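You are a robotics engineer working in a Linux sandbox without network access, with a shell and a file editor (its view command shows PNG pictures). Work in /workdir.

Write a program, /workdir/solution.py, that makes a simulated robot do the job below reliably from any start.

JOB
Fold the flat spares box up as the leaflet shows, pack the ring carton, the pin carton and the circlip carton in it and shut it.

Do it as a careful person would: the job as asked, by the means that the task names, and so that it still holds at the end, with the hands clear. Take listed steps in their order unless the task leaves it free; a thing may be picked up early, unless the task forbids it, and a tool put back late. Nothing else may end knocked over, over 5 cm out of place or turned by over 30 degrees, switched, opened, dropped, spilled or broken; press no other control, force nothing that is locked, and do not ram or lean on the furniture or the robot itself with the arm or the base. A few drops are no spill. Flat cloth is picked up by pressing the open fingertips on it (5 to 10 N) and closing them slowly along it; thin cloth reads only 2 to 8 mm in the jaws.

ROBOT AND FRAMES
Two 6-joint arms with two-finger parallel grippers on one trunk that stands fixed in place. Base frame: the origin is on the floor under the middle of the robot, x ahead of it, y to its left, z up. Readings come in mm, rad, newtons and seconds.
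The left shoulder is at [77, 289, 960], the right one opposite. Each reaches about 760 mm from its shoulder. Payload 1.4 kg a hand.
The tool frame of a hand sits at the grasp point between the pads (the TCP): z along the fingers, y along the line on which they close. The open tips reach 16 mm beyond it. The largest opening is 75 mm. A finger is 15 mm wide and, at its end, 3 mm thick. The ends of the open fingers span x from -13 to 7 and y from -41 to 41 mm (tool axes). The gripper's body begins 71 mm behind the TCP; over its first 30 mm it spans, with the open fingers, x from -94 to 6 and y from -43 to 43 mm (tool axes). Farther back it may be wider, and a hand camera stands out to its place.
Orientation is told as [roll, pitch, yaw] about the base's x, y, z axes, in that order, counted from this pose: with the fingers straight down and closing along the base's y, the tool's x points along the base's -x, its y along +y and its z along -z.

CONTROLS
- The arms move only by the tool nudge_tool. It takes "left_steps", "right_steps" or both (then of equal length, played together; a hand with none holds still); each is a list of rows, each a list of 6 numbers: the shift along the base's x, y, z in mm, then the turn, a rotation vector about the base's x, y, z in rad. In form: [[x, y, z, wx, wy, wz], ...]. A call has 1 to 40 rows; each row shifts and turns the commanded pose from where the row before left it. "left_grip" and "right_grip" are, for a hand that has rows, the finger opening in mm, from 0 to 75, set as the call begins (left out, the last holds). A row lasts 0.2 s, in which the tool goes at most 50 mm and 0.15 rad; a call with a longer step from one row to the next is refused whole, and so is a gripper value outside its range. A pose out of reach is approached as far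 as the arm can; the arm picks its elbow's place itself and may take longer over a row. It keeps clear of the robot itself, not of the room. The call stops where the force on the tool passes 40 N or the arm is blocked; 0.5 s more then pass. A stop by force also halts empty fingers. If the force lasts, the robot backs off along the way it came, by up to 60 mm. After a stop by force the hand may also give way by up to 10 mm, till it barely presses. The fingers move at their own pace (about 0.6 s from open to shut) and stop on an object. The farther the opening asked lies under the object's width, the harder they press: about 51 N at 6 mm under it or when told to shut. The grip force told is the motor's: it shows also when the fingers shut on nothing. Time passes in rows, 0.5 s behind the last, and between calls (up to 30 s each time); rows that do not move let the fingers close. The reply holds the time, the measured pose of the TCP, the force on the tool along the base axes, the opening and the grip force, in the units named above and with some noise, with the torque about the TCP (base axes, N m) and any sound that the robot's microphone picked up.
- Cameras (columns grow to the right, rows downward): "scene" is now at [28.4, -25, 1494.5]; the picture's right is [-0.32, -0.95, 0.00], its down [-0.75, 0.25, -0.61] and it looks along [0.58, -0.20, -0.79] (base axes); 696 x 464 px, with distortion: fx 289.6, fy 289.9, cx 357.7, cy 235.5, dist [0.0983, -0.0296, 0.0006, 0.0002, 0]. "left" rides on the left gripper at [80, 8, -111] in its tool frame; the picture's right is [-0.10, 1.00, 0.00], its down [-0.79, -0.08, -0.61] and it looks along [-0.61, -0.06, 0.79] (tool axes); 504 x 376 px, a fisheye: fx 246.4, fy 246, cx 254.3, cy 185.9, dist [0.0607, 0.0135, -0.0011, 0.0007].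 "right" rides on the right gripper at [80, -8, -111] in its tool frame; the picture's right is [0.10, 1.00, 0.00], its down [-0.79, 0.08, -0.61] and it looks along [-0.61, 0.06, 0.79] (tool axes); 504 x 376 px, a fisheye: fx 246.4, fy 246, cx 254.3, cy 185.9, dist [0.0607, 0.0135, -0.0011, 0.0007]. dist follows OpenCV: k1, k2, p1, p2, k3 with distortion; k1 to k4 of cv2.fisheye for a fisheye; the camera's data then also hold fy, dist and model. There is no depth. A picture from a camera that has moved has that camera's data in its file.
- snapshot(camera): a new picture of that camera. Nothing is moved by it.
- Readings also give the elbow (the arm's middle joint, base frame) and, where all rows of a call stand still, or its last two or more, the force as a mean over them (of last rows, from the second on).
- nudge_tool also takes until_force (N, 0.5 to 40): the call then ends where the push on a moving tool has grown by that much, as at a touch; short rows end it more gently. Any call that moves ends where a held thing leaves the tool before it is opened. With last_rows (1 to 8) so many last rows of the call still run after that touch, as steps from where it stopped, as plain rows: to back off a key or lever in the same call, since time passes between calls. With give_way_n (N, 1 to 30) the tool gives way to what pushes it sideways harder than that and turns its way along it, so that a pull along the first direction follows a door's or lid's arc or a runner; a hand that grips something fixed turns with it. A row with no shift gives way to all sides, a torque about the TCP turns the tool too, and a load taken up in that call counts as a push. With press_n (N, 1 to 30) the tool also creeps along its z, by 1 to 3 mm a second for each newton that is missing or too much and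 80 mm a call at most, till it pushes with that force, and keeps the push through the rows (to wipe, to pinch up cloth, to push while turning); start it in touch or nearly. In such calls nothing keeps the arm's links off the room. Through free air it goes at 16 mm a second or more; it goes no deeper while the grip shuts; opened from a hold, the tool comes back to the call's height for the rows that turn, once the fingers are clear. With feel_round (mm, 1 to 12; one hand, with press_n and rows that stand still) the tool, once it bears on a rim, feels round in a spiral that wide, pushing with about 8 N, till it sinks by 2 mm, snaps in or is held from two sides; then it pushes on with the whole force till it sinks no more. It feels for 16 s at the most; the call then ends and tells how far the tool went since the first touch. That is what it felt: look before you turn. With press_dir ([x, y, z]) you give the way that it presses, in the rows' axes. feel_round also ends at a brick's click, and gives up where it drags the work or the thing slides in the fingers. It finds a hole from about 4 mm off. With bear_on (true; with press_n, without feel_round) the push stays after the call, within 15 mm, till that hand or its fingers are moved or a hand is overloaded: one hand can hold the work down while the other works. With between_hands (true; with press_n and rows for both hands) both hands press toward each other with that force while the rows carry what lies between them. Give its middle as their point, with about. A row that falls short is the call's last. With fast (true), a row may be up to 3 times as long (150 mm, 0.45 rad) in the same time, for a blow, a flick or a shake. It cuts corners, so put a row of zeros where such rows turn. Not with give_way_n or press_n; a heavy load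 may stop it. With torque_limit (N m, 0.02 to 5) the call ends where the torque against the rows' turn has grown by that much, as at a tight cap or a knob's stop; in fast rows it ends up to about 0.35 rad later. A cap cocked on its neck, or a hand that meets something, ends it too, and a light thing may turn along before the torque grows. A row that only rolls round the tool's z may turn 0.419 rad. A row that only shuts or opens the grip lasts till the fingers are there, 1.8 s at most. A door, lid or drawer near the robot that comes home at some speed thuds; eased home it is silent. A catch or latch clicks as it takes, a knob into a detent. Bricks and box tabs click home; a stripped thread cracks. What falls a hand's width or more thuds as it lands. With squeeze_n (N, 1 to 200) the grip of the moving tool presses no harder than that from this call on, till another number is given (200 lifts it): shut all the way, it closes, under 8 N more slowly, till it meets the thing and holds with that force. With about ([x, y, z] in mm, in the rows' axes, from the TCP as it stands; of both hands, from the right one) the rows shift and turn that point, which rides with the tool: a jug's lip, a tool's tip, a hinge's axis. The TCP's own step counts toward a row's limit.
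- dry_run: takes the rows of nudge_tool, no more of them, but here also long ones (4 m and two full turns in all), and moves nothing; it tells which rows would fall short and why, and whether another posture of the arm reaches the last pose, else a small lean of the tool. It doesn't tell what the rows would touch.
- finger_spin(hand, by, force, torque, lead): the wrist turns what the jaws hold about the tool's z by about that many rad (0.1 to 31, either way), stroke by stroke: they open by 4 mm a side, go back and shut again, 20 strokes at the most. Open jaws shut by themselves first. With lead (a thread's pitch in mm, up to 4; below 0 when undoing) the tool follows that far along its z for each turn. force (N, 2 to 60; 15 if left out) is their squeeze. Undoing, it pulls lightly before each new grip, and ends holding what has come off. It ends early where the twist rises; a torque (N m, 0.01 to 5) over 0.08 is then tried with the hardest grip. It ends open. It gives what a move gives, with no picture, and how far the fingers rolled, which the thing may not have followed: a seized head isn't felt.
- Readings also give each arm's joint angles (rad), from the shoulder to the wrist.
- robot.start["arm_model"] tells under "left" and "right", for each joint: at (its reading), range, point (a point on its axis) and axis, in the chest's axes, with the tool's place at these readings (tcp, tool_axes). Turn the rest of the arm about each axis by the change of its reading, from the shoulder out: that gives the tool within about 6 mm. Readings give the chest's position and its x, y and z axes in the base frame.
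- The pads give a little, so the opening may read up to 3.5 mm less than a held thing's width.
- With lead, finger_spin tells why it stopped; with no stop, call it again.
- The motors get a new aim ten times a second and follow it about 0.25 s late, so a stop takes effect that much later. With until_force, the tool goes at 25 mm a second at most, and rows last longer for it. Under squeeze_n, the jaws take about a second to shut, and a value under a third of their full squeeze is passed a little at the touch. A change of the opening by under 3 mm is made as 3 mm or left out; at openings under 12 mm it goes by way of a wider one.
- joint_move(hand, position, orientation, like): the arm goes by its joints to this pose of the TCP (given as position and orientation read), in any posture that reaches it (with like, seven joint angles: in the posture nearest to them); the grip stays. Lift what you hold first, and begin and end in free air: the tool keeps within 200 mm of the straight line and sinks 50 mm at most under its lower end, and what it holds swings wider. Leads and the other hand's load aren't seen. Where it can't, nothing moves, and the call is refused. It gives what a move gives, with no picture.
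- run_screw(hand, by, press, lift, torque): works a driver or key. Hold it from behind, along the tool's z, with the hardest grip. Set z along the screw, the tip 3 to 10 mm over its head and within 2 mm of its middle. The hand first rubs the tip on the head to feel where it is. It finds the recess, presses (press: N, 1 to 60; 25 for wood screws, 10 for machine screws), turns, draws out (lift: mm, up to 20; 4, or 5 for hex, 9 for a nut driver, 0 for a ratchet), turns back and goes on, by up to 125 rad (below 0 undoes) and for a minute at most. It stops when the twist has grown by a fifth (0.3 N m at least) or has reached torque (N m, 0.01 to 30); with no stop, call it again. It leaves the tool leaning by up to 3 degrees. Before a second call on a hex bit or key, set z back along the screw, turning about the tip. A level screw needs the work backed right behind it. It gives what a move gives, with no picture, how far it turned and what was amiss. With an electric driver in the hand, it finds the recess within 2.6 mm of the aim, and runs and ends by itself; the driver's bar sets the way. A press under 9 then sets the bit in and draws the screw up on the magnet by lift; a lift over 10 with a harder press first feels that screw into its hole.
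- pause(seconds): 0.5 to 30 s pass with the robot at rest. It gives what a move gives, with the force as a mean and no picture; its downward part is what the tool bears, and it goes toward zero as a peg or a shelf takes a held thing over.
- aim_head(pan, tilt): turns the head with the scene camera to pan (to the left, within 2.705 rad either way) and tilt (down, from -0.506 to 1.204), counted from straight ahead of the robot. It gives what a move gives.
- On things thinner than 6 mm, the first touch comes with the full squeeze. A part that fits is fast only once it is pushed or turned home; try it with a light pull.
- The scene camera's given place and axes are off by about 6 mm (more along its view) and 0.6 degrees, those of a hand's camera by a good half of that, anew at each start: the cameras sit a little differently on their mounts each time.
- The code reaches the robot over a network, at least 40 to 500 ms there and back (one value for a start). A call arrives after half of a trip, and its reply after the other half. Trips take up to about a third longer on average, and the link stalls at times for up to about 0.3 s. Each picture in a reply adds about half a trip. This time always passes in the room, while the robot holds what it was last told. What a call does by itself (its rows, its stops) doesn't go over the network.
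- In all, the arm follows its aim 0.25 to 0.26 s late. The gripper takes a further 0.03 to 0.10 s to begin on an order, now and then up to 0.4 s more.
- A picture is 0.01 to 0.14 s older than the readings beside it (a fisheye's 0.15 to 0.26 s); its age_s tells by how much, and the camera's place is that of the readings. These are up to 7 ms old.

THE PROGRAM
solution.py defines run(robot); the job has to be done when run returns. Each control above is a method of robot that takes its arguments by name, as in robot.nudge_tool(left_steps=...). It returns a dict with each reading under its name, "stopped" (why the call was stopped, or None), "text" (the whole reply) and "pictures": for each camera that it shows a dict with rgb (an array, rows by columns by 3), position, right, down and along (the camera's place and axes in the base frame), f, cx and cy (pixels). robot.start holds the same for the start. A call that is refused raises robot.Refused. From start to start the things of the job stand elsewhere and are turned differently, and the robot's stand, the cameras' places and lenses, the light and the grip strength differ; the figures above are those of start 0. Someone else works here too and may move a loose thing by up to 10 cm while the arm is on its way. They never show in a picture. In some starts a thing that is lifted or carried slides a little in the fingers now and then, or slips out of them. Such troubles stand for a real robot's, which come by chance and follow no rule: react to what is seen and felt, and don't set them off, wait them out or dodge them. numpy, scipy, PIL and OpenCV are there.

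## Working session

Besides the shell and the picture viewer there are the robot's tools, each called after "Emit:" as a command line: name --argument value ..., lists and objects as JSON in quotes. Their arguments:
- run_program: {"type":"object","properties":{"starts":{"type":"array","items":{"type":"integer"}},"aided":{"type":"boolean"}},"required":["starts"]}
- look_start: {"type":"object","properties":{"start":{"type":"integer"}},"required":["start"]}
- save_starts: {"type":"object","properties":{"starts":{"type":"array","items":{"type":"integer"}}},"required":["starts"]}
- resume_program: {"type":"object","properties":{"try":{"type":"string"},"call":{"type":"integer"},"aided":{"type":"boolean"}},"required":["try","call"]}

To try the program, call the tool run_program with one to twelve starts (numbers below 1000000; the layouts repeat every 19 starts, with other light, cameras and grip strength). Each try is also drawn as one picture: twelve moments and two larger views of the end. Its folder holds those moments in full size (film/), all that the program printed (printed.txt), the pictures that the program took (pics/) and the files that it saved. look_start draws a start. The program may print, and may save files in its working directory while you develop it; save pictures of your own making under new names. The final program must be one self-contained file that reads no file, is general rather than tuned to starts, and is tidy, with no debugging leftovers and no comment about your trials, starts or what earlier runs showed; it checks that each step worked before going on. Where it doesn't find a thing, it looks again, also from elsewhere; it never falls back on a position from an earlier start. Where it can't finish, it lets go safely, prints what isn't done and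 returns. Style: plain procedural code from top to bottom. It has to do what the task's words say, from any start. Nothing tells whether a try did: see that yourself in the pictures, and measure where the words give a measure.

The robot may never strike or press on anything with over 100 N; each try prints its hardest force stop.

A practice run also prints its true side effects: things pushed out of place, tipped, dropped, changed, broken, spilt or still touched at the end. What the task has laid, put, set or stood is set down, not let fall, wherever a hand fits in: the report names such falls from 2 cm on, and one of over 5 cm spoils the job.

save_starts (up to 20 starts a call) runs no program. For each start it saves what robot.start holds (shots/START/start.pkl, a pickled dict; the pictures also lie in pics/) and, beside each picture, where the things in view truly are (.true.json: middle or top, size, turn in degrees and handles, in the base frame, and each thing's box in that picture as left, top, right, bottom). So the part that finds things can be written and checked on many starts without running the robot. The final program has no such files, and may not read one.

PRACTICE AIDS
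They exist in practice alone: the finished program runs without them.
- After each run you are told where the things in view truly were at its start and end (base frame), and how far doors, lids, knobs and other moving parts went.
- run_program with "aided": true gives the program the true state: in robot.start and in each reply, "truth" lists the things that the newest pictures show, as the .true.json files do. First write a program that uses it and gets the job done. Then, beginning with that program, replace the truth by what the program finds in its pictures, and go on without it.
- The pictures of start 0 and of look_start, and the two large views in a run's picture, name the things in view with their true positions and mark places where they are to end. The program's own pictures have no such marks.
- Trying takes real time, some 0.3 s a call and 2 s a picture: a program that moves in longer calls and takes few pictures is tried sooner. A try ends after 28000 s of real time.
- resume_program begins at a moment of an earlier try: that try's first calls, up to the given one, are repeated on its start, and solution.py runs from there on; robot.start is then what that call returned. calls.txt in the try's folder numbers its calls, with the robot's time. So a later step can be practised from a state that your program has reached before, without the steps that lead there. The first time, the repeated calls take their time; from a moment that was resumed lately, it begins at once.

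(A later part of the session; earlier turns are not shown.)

```bash
cd /workdir && cat src/f_plan.py
```

```text
# ---------------------------------------------------------------- keeping clear

FINGER_BALLS = np.array([[x, y, z, r] for xs, y, z, r in (
    ((-4, 3), 1.4, 13, 3), ((-8.5, -2.5, 3.5), 1.9, 7, 3.5), ((-13.5, -5.5, 3), 3, 0, 4.5),
    ((-20.5, -9, 2.5), 4.2, -9, 5.5), ((-28, -13, 2), 5.8, -20, 7), ((-39.5, -19.5, 0.5), 8.3, -34, 9.5),
    ((-63, -42, -21, -1.5), 12, -51, 13)) for x in xs])
BODY_BALLS = np.array([[x, y, -79, 18] for x in (-78, -52, -26, -1) for y in (-31, 0, 31)]
                      + [[-44, 0, z, 36] for z in (-115, -150, -180)]
                      + [[88, 0, -122, 32], [50, 0, -120, 13], [22, 0, -120, 16]])
# Rows: the joint at which a link begins, a share of its length, the radius, and a shift along the wrist's axis.
LINK_BALLS = np.array([[3, 1, 32, 85], [3, 1, 33, 45], [3, 0.5, 42, 0], [3, 0, 45, 0], [2, 0.85, 42, 0],
                       [2, 0.65, 45, 0], [2, 0.45, 50, 0], [2, 0.22, 60, 0], [2, 0, 68, 0], [1, 0.7, 48, 0],
                       [1, 0.45, 48, 0]])
RADII = np.concatenate([FINGER_BALLS[:, 3], FINGER_BALLS[:, 3], BODY_BALLS[:, 3], LINK_BALLS[:, 2]])
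FINGER_SIDE = np.repeat([1, -1, 0], [len(FINGER_BALLS)] * 2 + [len(BODY_BALLS) + len(LINK_BALLS)])
NEAR_TIP = np.concatenate([FINGER_BALLS[:, 2] > -12] * 2 + [np.zeros(len(BODY_BALLS) + len(LINK_BALLS), bool)])
CAMERA_BALL = 2 * len(FINGER_BALLS) + len(BODY_BALLS) - 3
COARSE = ~NEAR_TIP | (RADII == 4.5)
SHELF_MIDDLE, SHELF_HALF = np.array([0.0, 0.0, 852.0]), np.array([168.0, 425.0, 28.0])


def turned(rot, points):
    return np.einsum("...ij,nj->...ni", rot, points)


def arm_balls(hand, q, position, rot, opening):
    """Middles of the balls that cover a hand at these poses, and its arm."""
    fingers = [FINGER_BALLS[:, :3] * [1, side, 1] for side in (1, -1)]
    spread = (rot[..., 1] * np.asarray(opening)[..., None] / 2)[..., None, :] * FINGER_SIDE[:-len(LINK_BALLS), None]
    points, axes = chain(hand, q)[2:]
    first, share = LINK_BALLS[:, 0].astype(int), LINK_BALLS[:, 1:2]
    links = points[..., first, :] * (1 - share) + points[..., first + 1, :] * share + axes[..., 4:5, :] * LINK_BALLS[:, 3:]
    return np.concatenate([position[..., None, :] + spread + turned(rot, np.vstack(fingers + [BODY_BALLS[:, :3]])), links], -2)


def present_balls(job, hand):
    arm = job.arms[hand]
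    return arm_balls(hand, arm.q, *tool_pose(job, hand), arm.opening)


def table_height(job):
    return job.x[2] - HALF_CARD


def shelf_gaps(balls):
    gaps = np.linalg.norm(np.maximum(np.abs(balls - SHELF_MIDDLE) - SHELF_HALF, 0), axis=-1) - RADII - 6
    gaps[..., -2:] = np.inf
    return gaps


def room_gaps(job, balls):
    """Each ball's distance from the table, the robot's shelf, the leaflet and the loose cartons."""
    gaps = np.minimum(shelf_gaps(balls) + RADII, job.leaflet[1] - balls @ job.leaflet[0])
    for middle, radius in job.obstacles.values():
        gaps = np.minimum(gaps, np.linalg.norm(balls - middle, axis=-1) - radius)
    own_arm = np.linalg.norm(balls[..., -6:, :] - balls[..., CAMERA_BALL, None, :], axis=-1) - RADII[-6:]
    gaps[..., CAMERA_BALL] = np.minimum(gaps[..., CAMERA_BALL], own_arm.min(-1, initial=999))
    return np.minimum(gaps, np.where(NEAR_TIP, np.inf, balls[..., 2] - table_height(job))) - RADII


def card_gaps(poses, balls, touched=(), touching=NEAR_TIP):
    """Each ball's distance from the box. Balls marked in touching may meet the touched and the flat panels."""
    gaps = np.full(balls.shape[:-1], np.inf)
    near = balls[..., :-len(LINK_BALLS) + 5, :]
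    part = gaps[..., :near.shape[-2]]
    for panel, pose in zip(PANELS, poses):
        distance = panel_distance(panel, pose, near)
        if "~" + panel.name in touched:
            continue
        elif panel.name in touched:
            distance = np.where(touching[:near.shape[-2]], np.inf, distance)
        elif pose[1][2, 2] > 0.998:
            distance = np.where(NEAR_TIP[:near.shape[-2]], np.inf, distance)
        np.minimum(part, distance, out=part)
    return gaps - RADII


def arms_gap(balls, others):
    """Least distance of each set of balls from the sets of the other arm."""
    a = balls[..., COARSE, :].astype(np.float32)
    b = others[..., COARSE, :].reshape(-1, 3).astype(np.float32)
    squares = (a * a).sum(-1)[..., None] + (b * b).sum(-1) - 2 * a @ b.T
    gaps = np.sqrt(np.maximum(squares, 0)) - np.resize(RADII[COARSE], len(b)).astype(np.float32)
    return (gaps.min(-1) - RADII[COARSE]).min(-1)


def present_panels(job):
    return panel_poses(box_pose(job.x), job.x[FOLDS])


def crowding(gap, least, ample):
    """A cost that is 0 for an ample gap, 1 for the least that will do, and soon far more below it."""
    short = np.maximum(ample - gap, 0) / (ample - least)
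    return short ** 2 + 30 * np.maximum(short - 1, 0)


def aimed_balls(hand, q, forces, opening):
    """The balls where the motors aim while they push, which the robot keeps clear of itself, and the joints' room."""
    aims = q + push_offset(hand, q, forces)
    return arm_balls(hand, aims, *chain(hand, aims)[:2], opening), np.minimum(aims - JOINT_LOW, JOINT_HIGH - aims).min(-1)


def path_costs(job, hand, positions, rots, opening, stages, forces, touched=(), touching=NEAR_TIP):
    """Rates candidate paths (first axis). stages has the panels' poses at each step (second axis)."""
    q, room = motor_joints(job, hand, positions, rots)
    costs = crowding(room.min(1), 0.06, 0.35) + 40 * (np.abs(np.diff(q, axis=1)) > 1.2).any((1, 2))
    keep = np.flatnonzero(costs < 6)
    balls = arm_balls(hand, q[keep], positions[keep], rots[keep], opening)
    gaps = room_gaps(job, balls)
    for k, poses in enumerate(stages):
        gaps[:, k] = np.minimum(gaps[:, k], card_gaps(poses, balls[:, k], touched, touching))
    costs = costs[keep] + crowding((gaps / np.where(FINGER_SIDE != 0, 1.0, 2.0)).min((1, 2), initial=99), 3, 10)
    keep, balls, costs = keep[costs < 8], balls[costs < 8], costs[costs < 8]
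    aimed, room = aimed_balls(hand, q[keep], np.broadcast_to(forces, q.shape[:2] + np.shape(forces)[-1:])[keep], opening)
    costs += crowding(room.min(1), 0.03, 0.12) + crowding(shelf_gaps(aimed).min((1, 2), initial=99), 6, 22)
    costs += crowding(MOST_LEAD - np.linalg.norm(aimed[..., 0, :] - balls[..., 0, :], axis=-1).max(1, initial=0), 0, 25)
    costs += job.variety * job.random.random(len(costs))
    return SimpleNamespace(keep=keep, costs=costs, balls=balls, aimed=aimed)


def hand_gaps(job, hand, q, opening, poses):
    """The balls of a free hand at these joint positions, and its clearance at each."""
    position, rot = true_chain(job, hand, q, 0.0)[:2]
    balls = arm_balls(hand, q, position, rot, opening)
    gaps = np.minimum(room_gaps(job, balls), card_gaps(poses, balls)).min(1)
    gaps = np.minimum(gaps, (balls[:, NEAR_TIP, 2].min(1) - table_height(job) - 6))
    other = job.arms[OTHER[hand]]
    aimed = aimed_balls(OTHER[hand], other.aim, np.zeros(3), other.opening)[0]
    return balls, np.minimum(gaps, arms_gap(balls, np.array([present_balls(job, OTHER[hand]), aimed])) - 12)


def random_step(job, hand, q):
    """Joint positions near q, more often higher up and nearer to where the hand parks."""
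    random = job.random
    position, rot = true_chain(job, hand, q, 0.0)[:2]
    home = motor_joints(job, hand, *park_pose(hand))[0]
    way = (EZ * random.uniform(0.2, 1) + unit((ARM_BASE[hand] - position) * [1, 1, 0]) * random.uniform(0, 0.7)
           + random.normal(0, 0.35, 3) * [1, 1, 0])
    step, room = motor_joints(job, hand, position + random.uniform(20, 110) * way, rot)
    if room < 0.03 or random.random() < 0.3:
        step = q + (home - q) * random.uniform(0, 0.5, 6) + random.normal(0, 0.08, 6) - [0, 0.1, 0, 0, 0, 0]
    return np.clip(step, JOINT_LOW + [0.05, 0.05, 0.45, 0.05, 0.05, 0.05], JOINT_HIGH - 0.05)


def find_route(job, hand, goal, opening):
    """Joint positions through which the hand gets clear of everything to the joints goal."""
    start, poses = job.arms[hand].q, present_panels(job)
    ends, end_gaps = hand_gaps(job, hand, np.array([start, goal]), opening, poses)

    def clear(a, b, slack):
        balls, gaps = hand_gaps(job, hand, np.linspace(a, b, int(np.abs(b - a).max() / 0.04) + 2), opening, poses)
        need = np.linalg.norm(balls[:, None] - ends, axis=-1).max(-1) * 0.2 + np.minimum(end_gaps, 15) - 3
        return (gaps >= np.minimum(need.min(1), 18) - slack).all()

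    trees, route = ([[start]], [[goal]]), [start, goal]
    for attempt in range(1200):
        slack = attempt / 100
        if attempt == 0 and clear(start, goal, slack):
            break
        tree, other = trees[attempt % 2], trees[1 - attempt % 2]
        branch = tree[job.random.integers(len(tree))]
        step = random_step(job, hand, branch[-1])
        if clear(branch[-1], step, slack):
            tree.append(branch + [step])
            meeting = other[job.random.integers(len(other) // 2, len(other))]
            if clear(step, meeting[-1], slack):
                route = (tree[-1] + meeting[::-1])[::1 - 2 * (attempt % 2)]
                break
    else:
        raise Failed(f"no clear way was found for the {hand} hand")
    short = [0]
    while short[-1] < len(route) - 1:
        short.append(next((k for k in range(len(route) - 1, short[-1] + 1, -1)
                           if clear(route[short[-1]], route[k], slack)), short[-1] + 1))
    return [route[k] for k in short]


def travel(job, hand, pose, grip=None, speed=1.0):
    """Takes a free hand to a pose by a clear route."""
    goal, room = motor_joints(job, hand, *pose)
    if room < -0.03:
        raise Failed(f"the {hand} hand cannot reach where it is needed")
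    opening = job.arms[hand].opening
    route = find_route(job, hand, goal, opening if grip is None else max(grip, opening))
    fine = np.concatenate([np.linspace(a, b, 30) for a, b in zip(route, route[1:])])
    tips = chain(hand, fine)[0]
    length = np.r_[0, np.cumsum(np.maximum(np.abs(np.diff(fine, axis=0)).max(1) / 0.1,
                                           np.linalg.norm(np.diff(tips, axis=0), axis=1) / 34) + 1e-6)] / speed
    share = np.sin(np.linspace(0, 1.25, int(length[-1] * 1.2) + 3)[1:]) / np.sin(1.25)
    q = np.stack([np.interp(share * length[-1], length, fine[:, j]) for j in range(6)], 1)
    if follow(job, {hand: true_chain(job, hand, q, 0.0)[:2]}, {hand: grip}, free=True):
        raise Failed(f"the {hand} hand met something on its way")


def stand_off(job, hand, distance=30.0):
    """Draws a hand back from what it touches."""
    arm = job.arms[hand]
    if arm.holds is not None and arm.holds[2] > HALF_CARD:
        send(job, {hand: arm.q[None]}, rest=1)
        send(job, {hand: arm.q[None]}, {hand: PINCH_OPENING}, rest=2, squeeze_n=200)
        distance = max(distance, 45)
    position, rot = tool_pose(job, hand)
    arm.holds = None
    for way in (EZ - 0.6 * rot[:, 2], EZ + unit((ARM_BASE[hand] - position) * [1, 1, 0]), -rot[:, 2]):
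        goal = (position + distance * unit(way), rot)
        if motor_joints(job, hand, *goal)[1] > 0:
            break
    follow(job, {hand: line((position, rot), goal, 12)}, free=True)


def park(job, hand):
    if job.arms[hand].holds is not None:
        stand_off(job, hand)
    if np.linalg.norm(tool_pose(job, hand)[0] - park_pose(hand)[0]) > 40:
        travel(job, hand, park_pose(hand))


# ---------------------------------------------------------------- holding the box down

HOLD_FORCE = 16.0
HOLD_SPOTS = {"floor": grid_points([-64, -32, 0, 32, 64], [-40, -20, 0, 20, 40], [HALF_CARD]),
              "front": grid_points([-50, -25, 0, 25, 50], [-68], [24])}
FRONT_PANELS = ("front", "rim", "inner", "front ear-", "front ear+")
PINCH_OPENING = 38.0


def claw_points(opening, sides=(1, -1)):
    """Points along the edges of the fingers' ends."""
    z = np.r_[np.arange(16, 6, -0.5), np.arange(6, -26, -1.5)]
    back, front, thick = (np.interp(-z, -FINGER[:, 0], FINGER[:, k]) for k in (1, 2, 3))
    edges = [np.stack([x, y, z], 1) for x in (back, front) for y in (0 * thick, thick)]
    edges += [np.array([[x, y, 16] for x in np.linspace(-5, 6, 12) for y in (0, 1.25, 2.5)])]
    return np.vstack([(np.vstack(edges) + [0, opening / 2, 0]) * [1, side, 1] for side in sides])


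def lowest_point(rot, opening=0.0):
    """The tool's point that is lowest at each of these rotations."""
    points = claw_points(opening)
    points = points[points[:, 2] == 16]
    return points[turned(rot, points)[..., 2].argmin(-1)]


def hold_choices(job, hand, support, stages):
    """Ways in which the hand could press on the floor, or pinch the front wall, while the box goes through stages."""
    spots = HOLD_SPOTS[support]
    point = in_box(job, spots)
    if support == "floor":
        toward = bearing(hand, point.mean(0))
        twist, lean, sideways = grid_points([-1.5, -1, -0.5, 0, 0.5, 1, 1.5], [0, 0.2, 0.4, 0.55, 0.7, 0.85],
                                            [-0.5, -0.25, 0, 0.25, 0.5]).T
        rots = hand_rotation(toward + twist, np.hypot(lean, sideways), toward + np.arctan2(sideways, lean))
        square = tool_choices(box_heading(job, EY), [-24, -12, 0, 12, 24], np.arange(-36, 37, 12), [90, 270])
        rots, twist = np.concatenate([rots, square]), np.r_[twist, np.ones(len(square))]
        opening, force, touched, awkward = 0, HOLD_FORCE, (), 0.03 * twist ** 2
    else:
        rots = tool_choices(box_heading(job, EY), [0], np.arange(-40, 41, 10), [90, 270])
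        opening, force, touched, awkward = PINCH_OPENING, HOLD_FORCE / 2, FRONT_PANELS, 0
    positions = point[:, None] - np.einsum("nij,nj->ni", rots, lowest_point(rots))
    spot, pick = np.divmod(np.arange(len(spots) * len(rots)), len(rots))
    rated = path_costs(job, hand, positions.reshape(-1, 1, 3), rots[pick][:, None], opening, stages[:1], -force * EZ,
                       touched, FINGER_SIDE != 0)
    spot, pick = spot[rated.keep], pick[rated.keep]
    choices = SimpleNamespace(spots=spots[spot], rots=rots[pick], balls=rated.balls[:, 0], aimed=rated.aimed[:, 0],
                              costs=rated.costs + 0.4 + (1 + rots[:, 2, 2] + awkward)[pick])
    arm = job.arms[hand]
    if arm.holds is not None and np.linalg.norm(spots - arm.holds, axis=1).min() < 1:
        present = dict(spots=arm.holds, rots=np.zeros((3, 3)), balls=present_balls(job, hand), costs=job.variety,
                       aimed=aimed_balls(hand, arm.aim, np.zeros(3), 0)[0])
        for key, value in present.items():
            setattr(choices, key, np.concatenate([getattr(choices, key), [value]]))
    gaps = np.min([card_gaps(poses, choices.balls, touched, FINGER_SIDE != 0).min(-1, initial=99) for poses in stages], 0)
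    choices.costs += crowding(gaps, 4, 14)
    return choices


def hold_strain(job, spots, points, forces):
    """How near the floor, held at each of the spots, comes to tipping or turning under forces at points."""
    box = box_pose(job.x)
    points, forces = local(box, points), forces @ box[1]
    down = HOLD_FORCE - forces[:, 2]
    centres = (HOLD_FORCE * spots[:, None] - forces[:, 2:] * points + forces * points[:, 2:]) / down[:, None]
    twists = np.cross(points - spots[:, None], forces)[..., 2] / down
    return (crowding(-outside(PANELS[0], centres).max(1), 5, 45)
            + 0.5 * (np.abs(twists).max(1) / 20) ** 2)


def best_few(rated, count):
    """Indices into rated of its cheapest candidates whose hands lie well apart."""
    costs, picks = rated.costs.copy(), []
    body = rated.balls[:, rated.balls.shape[1] // 2, [CAMERA_BALL, CAMERA_BALL - 1]].reshape(len(costs), 6)
    while len(picks) < count and len(costs) and costs.min() < 10:
        picks.append(costs.argmin())
        costs[np.linalg.norm(body - body[picks[-1]], axis=1) < 75] = np.inf
    return picks


def pair_up(job, options, support, stages):
    """Picks the best of the working hand's options that leaves the other hand a way to hold the support down."""
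    choices, best = {}, None
    for option in sorted(options, key=lambda o: o.cost):
        if best and option.cost >= best.total:
            break
        helper = OTHER[option.hand]
        if support is None:
            other = job.arms[helper]
            option.hold_rot = np.zeros((3, 3))
            option.total = (option.cost + crowding(arms_gap(present_balls(job, helper), option.balls), 15, 50)
                            + crowding(arms_gap(aimed_balls(helper, other.aim, np.zeros(3), other.opening)[0], option.aimed), 3, 18))
            best = option if best is None or option.total < best.total else best
            continue
        if helper not in choices:
            choices[helper] = hold_choices(job, helper, support, stages)
        holds = choices[helper]
        if len(holds.costs) == 0:
            continue
        costs = holds.costs + (support == "floor") * hold_strain(job, holds.spots, option.points, option.forces)
        order = np.argsort(costs)[:600]
        costs = costs[order] + crowding(arms_gap(holds.balls[order], option.balls), 15, 50)
        order, costs = order[np.argsort(costs)[:150]], np.sort(costs)[:150]
        costs += crowding(arms_gap(holds.aimed[order], option.aimed), 3, 18)
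        option.total = option.cost + costs.min()
        pick = order[costs.argmin()]
        option.spot, option.hold_rot = holds.spots[pick], holds.rots[pick]
        if best is None or option.total < best.total:
            best = option
    if best is None or best.total > 14:
        raise Failed("the hands cannot both get at the box")
    return best


def press_down(job, hand, spot, rot):
    """Holds the box down with the shut fingers of one hand."""
    tip = lowest_point(rot)
    if job.arms[hand].holds is not None:
        stand_off(job, hand)
    travel(job, hand, at_tip(in_box(job, spot) + 22 * EZ, rot, tip), 0)
    path = line(tool_pose(job, hand), at_tip(in_box(job, spot), rot, tip), tip=tip, rows=4)
    path = joined(path, *[(path[0][-1:], path[1][-1:])] * 7)
    job.arms[hand].holds = spot
    if follow(job, {hand: path}, pushes={hand: -HOLD_FORCE * np.array([0, 0, 0, 0.03, 0.08, 0.15, 0.3, 0.5, 0.7, 0.87, 1])[:, None] * EZ}):
        raise Failed(f"the {hand} hand could not hold the box down")
    job.arms[hand].hold_aim = job.arms[hand].aim.copy()


def pinch_front(job, hand, spot, rot):
    """Holds the box by its front wall."""
    tip = lowest_point(rot) * [1, 0, 1]
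    if job.arms[hand].holds is not None:
        stand_off(job, hand)
    pose = at_tip(in_box(job, spot), rot, tip)
    travel(job, hand, (pose[0] - rot[:, 2] * 45 / -rot[2, 2], rot), PINCH_OPENING)
    glance(job, hand)
    pose = at_tip(in_box(job, spot), rot, tip)
    slide(job, hand, pose, 12)
    job.arms[hand].holds = spot
    send(job, {hand: job.arms[hand].aim[None]}, {hand: 0}, rest=5, squeeze_n=20)
    if not 5 < job.arms[hand].opening < 14:
        raise Failed(f"the {hand} hand missed the front wall")
    through(job, hand, [tool_pose(job, hand)[0] - EZ] * 4, rot, np.zeros(3), np.outer([0.1, 0.2, 0.35, 0.5], -HOLD_FORCE * EZ))
    job.arms[hand].hold_aim = job.arms[hand].aim.copy()


def take_hold(job, plan):
    """Puts the helping hand where the plan wants it, if it is not there yet."""
    helper = OTHER[plan.hand]
    if job.arms[plan.hand].holds is not None:
        stand_off(job, plan.hand)
    if plan.hold_rot.any():
        pose = at_tip(in_box(job, plan.spot), plan.hold_rot)
        balls = arm_balls(helper, motor_joints(job, helper, *pose)[0], *pose, 0)
        if arms_gap(balls, present_balls(job, plan.hand)) < 45:
            park(job, plan.hand)
        (press_down if plan.spot[2] == HALF_CARD else pinch_front)(job, helper, plan.spot, plan.hold_rot)
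```

```bash
cd /workdir && cat src/g_fold.py dev/x4.py
```

```text
# ---------------------------------------------------------------- bending creases

VERBOSE = False
CREASE_MOMENT = 0.92  # N mm for each mm of crease, while it yields
WIDE = 75.0
KEPT_SHARE = 0.58     # of the angle at which a crease is held for some seconds


def crease_moment(name):
    panel = PANELS[INDEX[name]]
    on_crease = panel.corners[np.abs((panel.corners - panel.point[:2]) @ panel.way[:2]) < 0.1]
    return CREASE_MOMENT * np.linalg.norm(on_crease[0] - on_crease[-1])


def lever(name, spot):
    """Distance on the flat blank from a crease to a spot."""
    panel = PANELS[INDEX[name]]
    return (spot - panel.point[:2]) @ panel.way[:2]


STATE_INDEX = {"x": 0, "y": 1, "yaw": 5, **{p.name: FOLDS.start + k for k, p in enumerate(PANELS[1:])}}


def folded(job, changes):
    """The panels' poses with some creases at other angles, or the box at another x, y or yaw."""
    state = job.x[:FOLDS.stop].copy()
    for name, value in changes.items():
        state[STATE_INDEX[name]] = value
    return panel_poses(box_pose(state), state[FOLDS])


def tool_choices(toward, tilts, leans, twists, sift=True):
    """Rotations whose fingertips tilt toward a heading and lean across it (degrees)."""
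    tilt, lean, twist = grid_points(tilts, leans, twists).T * DEG
    rots = spin(2, toward) @ spin(1, -tilt) @ spin(0, lean) @ spin(2, twist) @ DOWN
    return rots[rots[:, 2, 2] < -0.62] if sift else rots


def heading_of(way):
    return np.arctan2(way[1], way[0])


def through(job, hand, points, rot, tip, forces=None, brace=None, **options):
    """Takes the tool's point tip through points, one for each row, while the holding hand bears the forces brace."""
    points = np.asarray(points, float)
    path = (points - rot @ tip, np.repeat(rot[None], len(points), 0))
    helper, beside = job.arms[OTHER[hand]], {}
    if brace is not None and helper.holds is not None:
        level = np.asarray(brace) * [-0.6, -0.6, 0]
        beside[OTHER[hand]] = helper.hold_aim + push_offset(OTHER[hand], helper.q, level[:, None])[:, 0]
    if follow(job, {hand: path}, pushes=None if forces is None else {hand: np.asarray(forces)}, beside=beside, **options):
        raise Failed(f"the {hand} hand was stopped at the box")


def between(table, at):
    """Rows of a table at fractional indices."""
    return np.stack([np.interp(at, np.arange(len(table)), column) for column in table.T], -1)


def push_along(job, plan, track, stride, most, stray):
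    """Pushes a panel along a track, a stride (mm) at a time, and harder (by most N at most) while the finger trails.

    The track has points of the plan's tip, the forces there and the panel's normals. It ends where the finger
    is more than stray off the track. Returns the index reached and the last force.
    """
    fine = np.linspace(0, len(track.points) - 1, 400)
    points = between(track.points, fine)
    length = np.r_[0, np.cumsum(np.linalg.norm(np.diff(points, axis=0), axis=1))]
    at, extra, steer, stalls = 0, 0.0, np.zeros(3), 0
    for _ in range(int(length[-1] / stride) + 8):
        goal = min(np.searchsorted(length, length[at] + stride), len(fine) - 1)
        rows = np.linspace(fine[at], fine[goal], 5)[1:]
        forces = between(track.forces, rows) + extra * between(track.normals, rows) + steer
        through(job, plan.hand, between(track.points, rows), plan.rot, plan.tip, forces, forces)
        here = tip_place(job, plan.hand, plan.tip)
        before, at = at, np.linalg.norm(points - here, axis=1).argmin()
        if VERBOSE: print('      %.0f/%.0f of %.0f off' % (length[at], length[goal], length[-1]), (here - points[at]) @ box_pose(job.x)[1], 'extra %.1f' % extra, trs())
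        stalled = length[at] < length[before] + 1
        stalls = stalls + (stalled and (extra >= most or length[at] > length[-1] - 5))
        if np.linalg.norm(here - points[at]) > stray or length[at] > length[-1] - 1.5 or stalls > 1:
            break
        extra = np.clip(extra + 0.13 * (length[goal] - length[at] - 1) + 0.6 * stalled, -1, most)
        steer = np.clip(steer + track.steering * (points[at] - here), -2, 2)
    return fine[at], forces[-1]


def pad_foot(rots, inward):
    """For open fingers, the outer of which stands on the table: the tool's point at the foot of its pad."""
    sides = -np.sign(rots[:, :, 1] @ inward)
    points = np.einsum("nij,nkj->nki", rots, claw_points(WIDE, [1]) * np.stack([1 + 0 * sides, sides, 1 + 0 * sides], 1)[:, None])
    heights = points[..., 2] - points[..., 2].min(1, keepdims=True)
    rows = np.arange(len(rots))
    pick = np.where(heights <= 2.5, points @ inward, -np.inf).argmax(1)
    return np.einsum("nji,nj->ni", rots, points[rows, pick] - heights[rows, pick, None] * EZ)


def lift_arc(job, lift, spot, shares):
    """The track of an edge's lower corner at shares of a lift, with the stages and the ways out."""
    rises = lift.rise * np.asarray(shares, float)
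    angles = fold(job, lift.crease) + rises
    giving = np.minimum(rises / (12 * DEG), 1) + 0.25 * np.maximum(rises / (12 * DEG) - 1, 0) ** 0.7
    stages = [folded(job, {lift.crease: angle, **{name: fold(job, name) + most * give for name, most in lift.giving.items()}})
              for angle, give in zip(angles, giving)]
    points = np.array([place(poses[INDEX[lift.panel]], [*spot, -HALF_CARD]) for poses in stages])
    crease, pose = PANELS[INDEX[lift.crease]], stages[0][INDEX[lift.crease]]
    axis = pose[1] @ crease.axis
    normals = unit(np.cross(axis, points - place(pose, crease.point)))
    ways = np.cross(normals, axis)
    need = crease_moment(lift.crease) / lever(lift.crease, spot)
    bending = need * np.interp(rises, [0, 0.2, 0.6], [0, 1, 1.15])
    thrust = 2.5 + (1.9 + 0.3 * min(job.variety, 2)) * need + 0 * angles
    if points[0, 2] > table_height(job) + 3.5:
        thrust = np.interp(angles, [0.4, 1.0], [1.5 + 0.9 * need, 1.0 + 0.2 * need])
    return SimpleNamespace(stages=stages, points=points, ways=ways, normals=normals, steering=0.0, angles=angles,
                           depth=np.clip(points[0, 2] - table_height(job), 0, 11),
                           forces=bending[:, None] * normals - thrust[:, None] * ways)


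def plan_lift(job, lift):
    options = []
    for spot in lift.spots:
        arc = lift_arc(job, lift, spot, [0, 0, 0.35, 0.7, 1])
        stages, points, ways, forces = arc.stages, arc.points - arc.depth * EZ, arc.ways, arc.forces
        points[0], forces[0] = points[0] + 10 * ways[0] + 20 * EZ, 0
        askew = np.repeat([0, -10, 10], 88) * DEG
        choices = np.concatenate([tool_choices(heading_of(-ways[0]) + a, [6, 9, 14, 20], np.arange(-45, 46, 9), [90, 270], False)
                                  for a in askew[::88]])
        tips = pad_foot(choices, -ways[0])
        rots = np.repeat(choices[:, None], len(points), 1)
        positions = points - np.einsum("nkij,nj->nki", rots, tips)
        for hand in HANDS:
            rated = path_costs(job, hand, positions, rots, WIDE, stages, forces, [lift.panel])
            rated.costs += (0.3 * (askew[rated.keep] != 0) + 2 * (1 + choices[rated.keep, 2, 2])
                            + 5 * np.abs(choices[rated.keep, 2, 1]))
            options += [SimpleNamespace(hand=hand, cost=rated.costs[i], balls=rated.balls[i], aimed=rated.aimed[i],
                                        rot=choices[rated.keep[i]], tip=tips[rated.keep[i]], at=spot,
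                                        points=points[1:], forces=forces[1:]) for i in best_few(rated, 5)]
    return pair_up(job, options, lift.support, stages[1:])


def touch_down(job, hand, point, rot, tip):
    """Lowers a fingertip at a point of the table till it sinks no more. Returns whether it met anything."""
    through(job, hand, [point + up * EZ for up in (13, 8, 4, 1, -2)], rot, tip, rest=1)
    for depth in (6, 10, 14):
        before = tip_place(job, hand, tip)[2]
        through(job, hand, [point - (depth - 2) * EZ, point - depth * EZ], rot, tip)
        if VERBOSE: print('      down', depth, (tip_place(job, hand, tip) - point) @ box_pose(job.x)[1])
        if before - tip_place(job, hand, tip)[2] < 1.0 and tip_place(job, hand, tip)[2] > point[2] - depth + 4:
            return True
    return False


def meet_edge(job, plan, arc):
    """Sets the outer fingertip down beside an edge and slides it home. Returns where it is, from the edge."""
    hand, rot, tip = plan.hand, plan.rot, plan.tip
    foot, out = arc.points[0] - arc.depth * EZ, unit(arc.ways[0] * [1, 1, 0])
    if arc.depth > 10:
        through(job, hand, [foot + 8 * out + up * EZ for up in (14, 6, 2, 0)], rot, tip)
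        on_table = False
    else:
        on_table = touch_down(job, hand, foot + 6 * out, rot, tip)
    here = tip_place(job, hand, tip)
    share = np.linspace(0, 1, 11)[1:, None]
    goal = np.r_[foot[:2], here[2] if on_table else max(here[2], foot[2] - 9)]
    forces = np.minimum(1.6 * share, 1) * (arc.forces[0] if on_table else -2.5 * out)
    down = np.interp(share, [0, 0.5, 1], [2.5, 2.5, 0.5] if arc.depth < 3.5 else [1.5, 0.5, -0.5]) * EZ * on_table
    through(job, hand, here + np.minimum(1.6 * share, 1) * (goal - here), rot, tip, forces - down, forces)
    print('      slid', on_table, (tip_place(job, hand, tip) - foot) @ box_pose(job.x)[1])
    miss = tip_place(job, hand, tip) - arc.points[0]
    return miss - max(miss @ out - 2, 0) * out


def lift_edge(job, lift):
    """Pushes the pad of an open finger against a low edge and carries it up by friction."""
    plan = plan_lift(job, lift)
    describe(job, plan)
    hand, rot, tip = plan.hand, plan.rot, plan.tip
    take_hold(job, plan)
    arc = lift_arc(job, lift, plan.at, [0])
    travel(job, hand, at_tip(arc.points[0] + 8 * unit(arc.ways[0] * [1, 1, 0]) + 20 * EZ, rot, tip), WIDE)
    glance(job, hand)
    arc = lift_arc(job, lift, plan.at, np.linspace(0, 1, 13))
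    angles = arc.angles
    arc.points = arc.points + meet_edge(job, plan, arc)
    reached, force = push_along(job, plan, arc, lift.stride * (1 if arc.depth < 3.5 else 1.5), 2.5, 6)
    take_reply(job, job.robot.pause(seconds=2))
    back = between(arc.points, reached * np.array([1, 0.9, 0.75, 0.6]))
    out = unit(arc.ways[0] * [1, 1, 0])
    leaving = [*back[:2], back[2] + 2 * out, back[3] + 9 * out, back[3] + 12 * out + 12 * EZ, back[3] + 12 * out + 28 * EZ]
    fading = np.outer([0.55, 0.25, 0, 0, 0, 0], force)
    through(job, hand, leaving, rot, tip, fading, fading, free=True)
    expect(job, lift.crease, max(angles[0], 0.6 * np.interp(reached, np.arange(13), angles) - 0.12), 8 * DEG)
    glance(job, hand)


def touch_positions(rots, points, edge_point, outward, push, depth):
    """Tool positions at which the finger (its points) reaches depth past a panel's edge and just touches it,
    and how far from its end it touches."""
    along = np.cross(outward, push)
    axis = rots[..., 2] - (rots[..., 2] @ along)[:, None] * along
    inward = np.where((axis @ push < 0)[:, None], unit(axis), -outward)
    sideways = np.cross(along, -inward)
    cloud = turned(rots, points)
    deep, lead = np.einsum("cnj,cj->cn", cloud, inward), np.einsum("cnj,cj->cn", cloud, sideways)
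    deepest = deep.max(1)
    counted = deep > deepest[:, None] - depth
    lead = np.where(counted, lead, -np.inf)
    near = np.exp((lead - lead.max(1, keepdims=True)) / 0.7)
    middle = (near * (cloud @ along)).sum(1) / near.sum(1)
    short = deepest - (near * deep).sum(1) / near.sum(1)
    return (edge_point + inward * (depth - deepest)[:, None] - sideways * (lead.max(1) + HALF_CARD)[:, None]
            - along * middle[:, None]), short


def stroke_stages(job, stroke, count):
    """The panels' poses at even steps of a stroke, and the size of its push at each."""
    angles = np.array([list(key.values()) for key in stroke.keys])
    length = np.r_[0, np.cumsum(np.abs(np.diff(angles, axis=0)).max(1) + 1e-6)]
    steps = np.linspace(0, length[-1], count)
    stages = [folded(job, {name: np.interp(s, length, angles[:, k]) for k, name in enumerate(stroke.keys[0])})
              for s in steps]
    return stages, np.interp(steps, length, stroke.pushes)


def stroke_path(job, stroke, spot, rots, points, stages, sizes):
    """Tool positions and forces (candidate, stage) of a push on a panel."""
    positions, forces, shorts = [], [], []
    for poses, size in zip(stages, sizes):
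        origin, axes = poses[INDEX[stroke.panel]]
        outward, push = axes @ stroke.outward, axes[:, 2]
        position, short = touch_positions(rots, points, place((origin, axes), [*spot, 0]), outward, push, stroke.depth)
        low = position[:, 2] + turned(rots, points[points[:, 2] == 16])[..., 2].min(1) - table_height(job)
        positions.append(position + np.maximum(4 - low, 0)[:, None] * EZ)
        slant = -(rots[..., 2] @ push) / np.maximum(-(rots[..., 2] @ outward) - 0.15, 0.01)
        forces.append(size * (push - np.clip(slant + 0.3, 0, stroke.thrust)[:, None] * outward))
        shorts.append(short)
    return np.stack(positions, 1), np.stack(forces, 1), np.stack(shorts, 1)


def entry_shift(stroke, stages, rots):
    """From where the finger first touches to where it waits, clear of the panel."""
    push = stages[0][INDEX[stroke.panel]][1][:, 2]
    across = push - (rots[..., 2] @ push)[..., None] * rots[..., 2]
    return -9 * unit(across * [1, 1, 0])


def plan_stroke(job, stroke):
    stages, sizes = stroke_stages(job, stroke, 5)
    normals = np.array([poses[INDEX[stroke.panel]][1][:, 2] for poses in stages])
    choices = tool_choices(heading_of(normals.sum(0)), np.arange(-42, 43, 14), np.arange(-42, 43, 14), np.arange(0, 360, 30))
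    points = claw_points(0)[::3]
    options = []
    for spot in stroke.spots:
        contacts = np.array([place(poses[INDEX[stroke.panel]], [*spot, 0]) for poses in stages])
        for hand in getattr(stroke, "hands", HANDS):
            near = choices[motor_joints(job, hand, contacts[2] - choices @ TIP, choices)[1] > -0.15]
            if len(near) == 0:
                continue
            positions, forces, shorts = stroke_path(job, stroke, spot, near, points, stages, sizes)
            waiting = positions[:, :1] + entry_shift(stroke, stages, near)[:, None] + 25 * EZ
            rated = path_costs(job, hand, np.concatenate([waiting, positions], 1),
                               np.repeat(near[:, None], len(stages) + 1, 1), 0, stages[:1] + stages,
                               np.concatenate([0 * waiting, forces], 1), [stroke.panel], FINGER_SIDE != 0)
            near, positions, forces = near[rated.keep], positions[rated.keep], forces[rated.keep]
            reach = np.linalg.norm(positions + (near @ TIP)[:, None] - contacts, axis=-1)
            rated.costs += (1.5 * (1 + near[:, 2, 2]) + 0.12 * ((reach / stroke.depth - 1) ** 2).sum(1)
                            + 2 * np.maximum(-(near[:, :, 2] @ normals[:2].T) - 0.85, 0).sum(1)
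                            + stroke.by_tip * shorts[rated.keep, :2].mean(1) / stroke.depth)
            options += [SimpleNamespace(hand=hand, cost=rated.costs[i], balls=rated.balls[i], aimed=rated.aimed[i],
                                        rot=near[i], tip=np.zeros(3), at=spot, points=contacts, forces=forces[i])
                        for i in best_few(rated, 6)]
    return pair_up(job, options, stroke.support, stages)


def play_stroke(job, stroke):
    """Pushes a panel round with the shut fingers, holds it till the crease has set, and lets it come back."""
    plan = plan_stroke(job, stroke)
    describe(job, plan)
    hand, rot = plan.hand, plan.rot
    take_hold(job, plan)
    for last in (False, True):
        stages, sizes = stroke_stages(job, stroke, 20)
        positions, forces, _ = (a[0] for a in stroke_path(job, stroke, plan.at, rot[None], claw_points(0), stages, sizes))
        waiting = positions[0] + entry_shift(stroke, stages, rot)
        if not last:
            travel(job, hand, (waiting + 25 * EZ, rot), 0)
            glance(job, hand)
    normals = np.array([poses[INDEX[stroke.panel]][1][:, 2] for poses in stages])
    forces *= np.minimum(np.arange(1, len(stages) + 1) / 3, 1)[:, None]
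    through(job, hand, [waiting + 22 * EZ, waiting + 12 * EZ, waiting + 4 * EZ, waiting, positions[0]], rot, plan.tip)
    track = SimpleNamespace(points=positions, forces=forces, normals=normals, steering=0.08)
    reached, force = push_along(job, plan, track, stroke.stride, stroke.extra, 14)
    take_reply(job, job.robot.pause(seconds=4))
    print('      held', trs())
    back = np.linspace(reached, stroke.back * reached, 10)[1:]
    fading = (force @ between(normals, reached)) * np.linspace(0.7, -0.3, len(back)).clip(0)
    leaving = between(positions, back[-1]) - 5 * between(normals, back[-1]) * [1, 1, 0]
    fading = np.vstack([fading[:, None] * between(normals, back), np.zeros((3, 3))])
    through(job, hand, [*between(positions, back), leaving, leaving + 12 * EZ, leaving + 26 * EZ], rot, plan.tip,
            fading, fading, free=True)
    glance(job, hand)


def roll_track(job, stages, sizes, u):
    """The track on which a fingertip curls the inner front wall over."""
    poses = [stage[INDEX["inner"]] for stage in stages]
    normals = np.array([pose[1][:, 2] for pose in poses])
    points = np.array([place(pose, [u, -158, -HALF_CARD]) for pose in poses])
    back = np.clip(normals @ box_pose(job.x)[1][:, 1], 0, 1)[:, None]
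    return SimpleNamespace(points=points - normals * back * (2.5 + 3 * back ** 4), normals=normals,
                           forces=sizes[:, None] * normals, steering=0.1)


def roll_front(job, stroke):
    """Curls the inner front wall over with one finger of the open hand."""
    inward = box_pose(job.x)[1][:, 1]
    stages, sizes = stroke_stages(job, stroke, 6)
    choices = tool_choices(heading_of(inward), [0], np.arange(-45, 46, 7.5), [90, 270], False)
    tips = lowest_point(choices) * [1, 0, 1] + np.sign(choices[:, :, 1] @ inward)[:, None] * EY * stroke.opening / 2
    tips[np.abs(choices[:, 2, 0]) < 0.01, 0] = TIP[0]
    options = []
    for u in (0, -12, 12):
        track = roll_track(job, stages, sizes, u)
        rots = np.repeat(choices[:, None], len(stages), 1)
        positions = track.points - np.einsum("nkij,nj->nki", rots, tips)
        for hand in HANDS:
            rated = path_costs(job, hand, positions, rots, stroke.opening, stages, track.forces, ["inner", "rim"], FINGER_SIDE != 0)
            rated.costs += 3 * (1 + choices[rated.keep, 2, 2]) + 0.01 * abs(u)
            options += [SimpleNamespace(hand=hand, cost=rated.costs[i], balls=rated.balls[i], aimed=rated.aimed[i],
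                                        rot=choices[rated.keep[i]], tip=tips[rated.keep[i]], at=u,
                                        points=track.points, forces=track.forces) for i in best_few(rated, 5)]
    plan = pair_up(job, options, "floor", stages)
    describe(job, plan)
    hand, rot, tip = plan.hand, plan.rot, plan.tip
    take_hold(job, plan)
    travel(job, hand, at_tip(plan.points[0] - 14 * inward + 20 * EZ, rot, tip), stroke.opening)
    glance(job, hand)
    track = roll_track(job, *stroke_stages(job, stroke, 30), plan.at)
    through(job, hand, [track.points[0] - a * inward + b * EZ for a, b in ((14, 10), (12, 0), (5, 0), (0, 0))], rot, tip)
    plan.f = push_along(job, plan, track, 14, stroke.extra, 16)[1]
    return plan


def raise_side(job,s):
    name='side'+TAG[s]; spots=[np.array([s*144.6,v]) for v in (0,-45,45)]; job.variety=0
    for k in range(7):
        now=fold(job,name)
        if now>76*DEG: return
        try:
            if now<28*DEG: lift_edge(job,SimpleNamespace(crease=name,panel=name,spots=spots,rise=(36 if now<4*DEG else 68)*DEG,support='floor'))
            else: play_stroke(job,SimpleNamespace(panel=name,keys=[{name:now},{name:140*DEG}],pushes=[3,3.4],spots=spots,outward=s*EX,depth=11,by_tip=0,stride=18,thrust=1,extra=3,back=.25,support='floor'))
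        except Failed as e:
            print('FAILED',e); [stand_off(job,h) for h in HANDS]; glance(job,'right')
        if fold(job,name)<now+3*DEG: job.variety+=1
    raise Failed('side')
def sides(job):
    known(job)
    for s in (-1,1): raise_side(job,s)
def ears(job):
    for end,sv in (('front',-1),('back',1)):
        for s in (-1,1):
            name=end+' ear'+TAG[s]; wall='side'+TAG[s]; top=132*DEG
            for k in range(2):
                w=fold(job,wall); now=fold(job,name)
                keys=[{name:now,wall:w},{name:now+20*DEG,wall:max(w,88*DEG) if now<40*DEG else w},{name:max(90*DEG,now+25*DEG),wall:w},{name:top,wall:w-5*DEG}]
                play_stroke(job,SimpleNamespace(panel=name,keys=keys,pushes=[.9]*4,spots=[np.array([s*141,sv*(68.3+46)])],outward=s*EX,depth=27,by_tip=3,stride=24,thrust=0,extra=1.2,back=.3,support='floor'))
                if fold(job,name)>65*DEG: break
                top+=10*DEG
DEV_STEPS=[('survey',survey),('sides',sides),('ears',ears)]
def restand(job):
    for s in (-1,1):
        name='side'+TAG[s]; now=fold(job,name)
        play_stroke(job,SimpleNamespace(panel=name,keys=[{name:now},{name:92*DEG}],pushes=[1,1.5],spots=[np.array([s*144.6,v]) for v in (0,-30,30)],outward=s*EX,depth=11,by_tip=0,stride=24,thrust=0,extra=1,back=.25,support='floor'))
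def frontlift(job):
    spots=[np.array([u,-170.6]) for u in (0,-15,15)]
    for k in range(4):
        now=fold(job,'front')
        if now>30*DEG: return
        lift_edge(job,SimpleNamespace(crease='front',panel='inner',spots=spots,rise=(36 if now<4*DEG else 55)*DEG,support='floor'))
def snap(job,*names):
    for n in names: take_picture(job,n)
def roll(job):
    f=fold(job,'front'); K=lambda a,b,c:dict(front=a*DEG,rim=b*DEG,inner=c*DEG)
    plan=roll_front(job,SimpleNamespace(keys=[K(f/DEG,0,0),K(90,6,5),K(92,30,20),K(90,60,35),K(88,80,50)],pushes=[.5,2.3,4.5,5,5],opening=66))
    snap(job,'left','right','scene'); job.plan=plan
DEV_STEPS+=[('restand',restand),('frontlift',frontlift),('roll',roll)]
```

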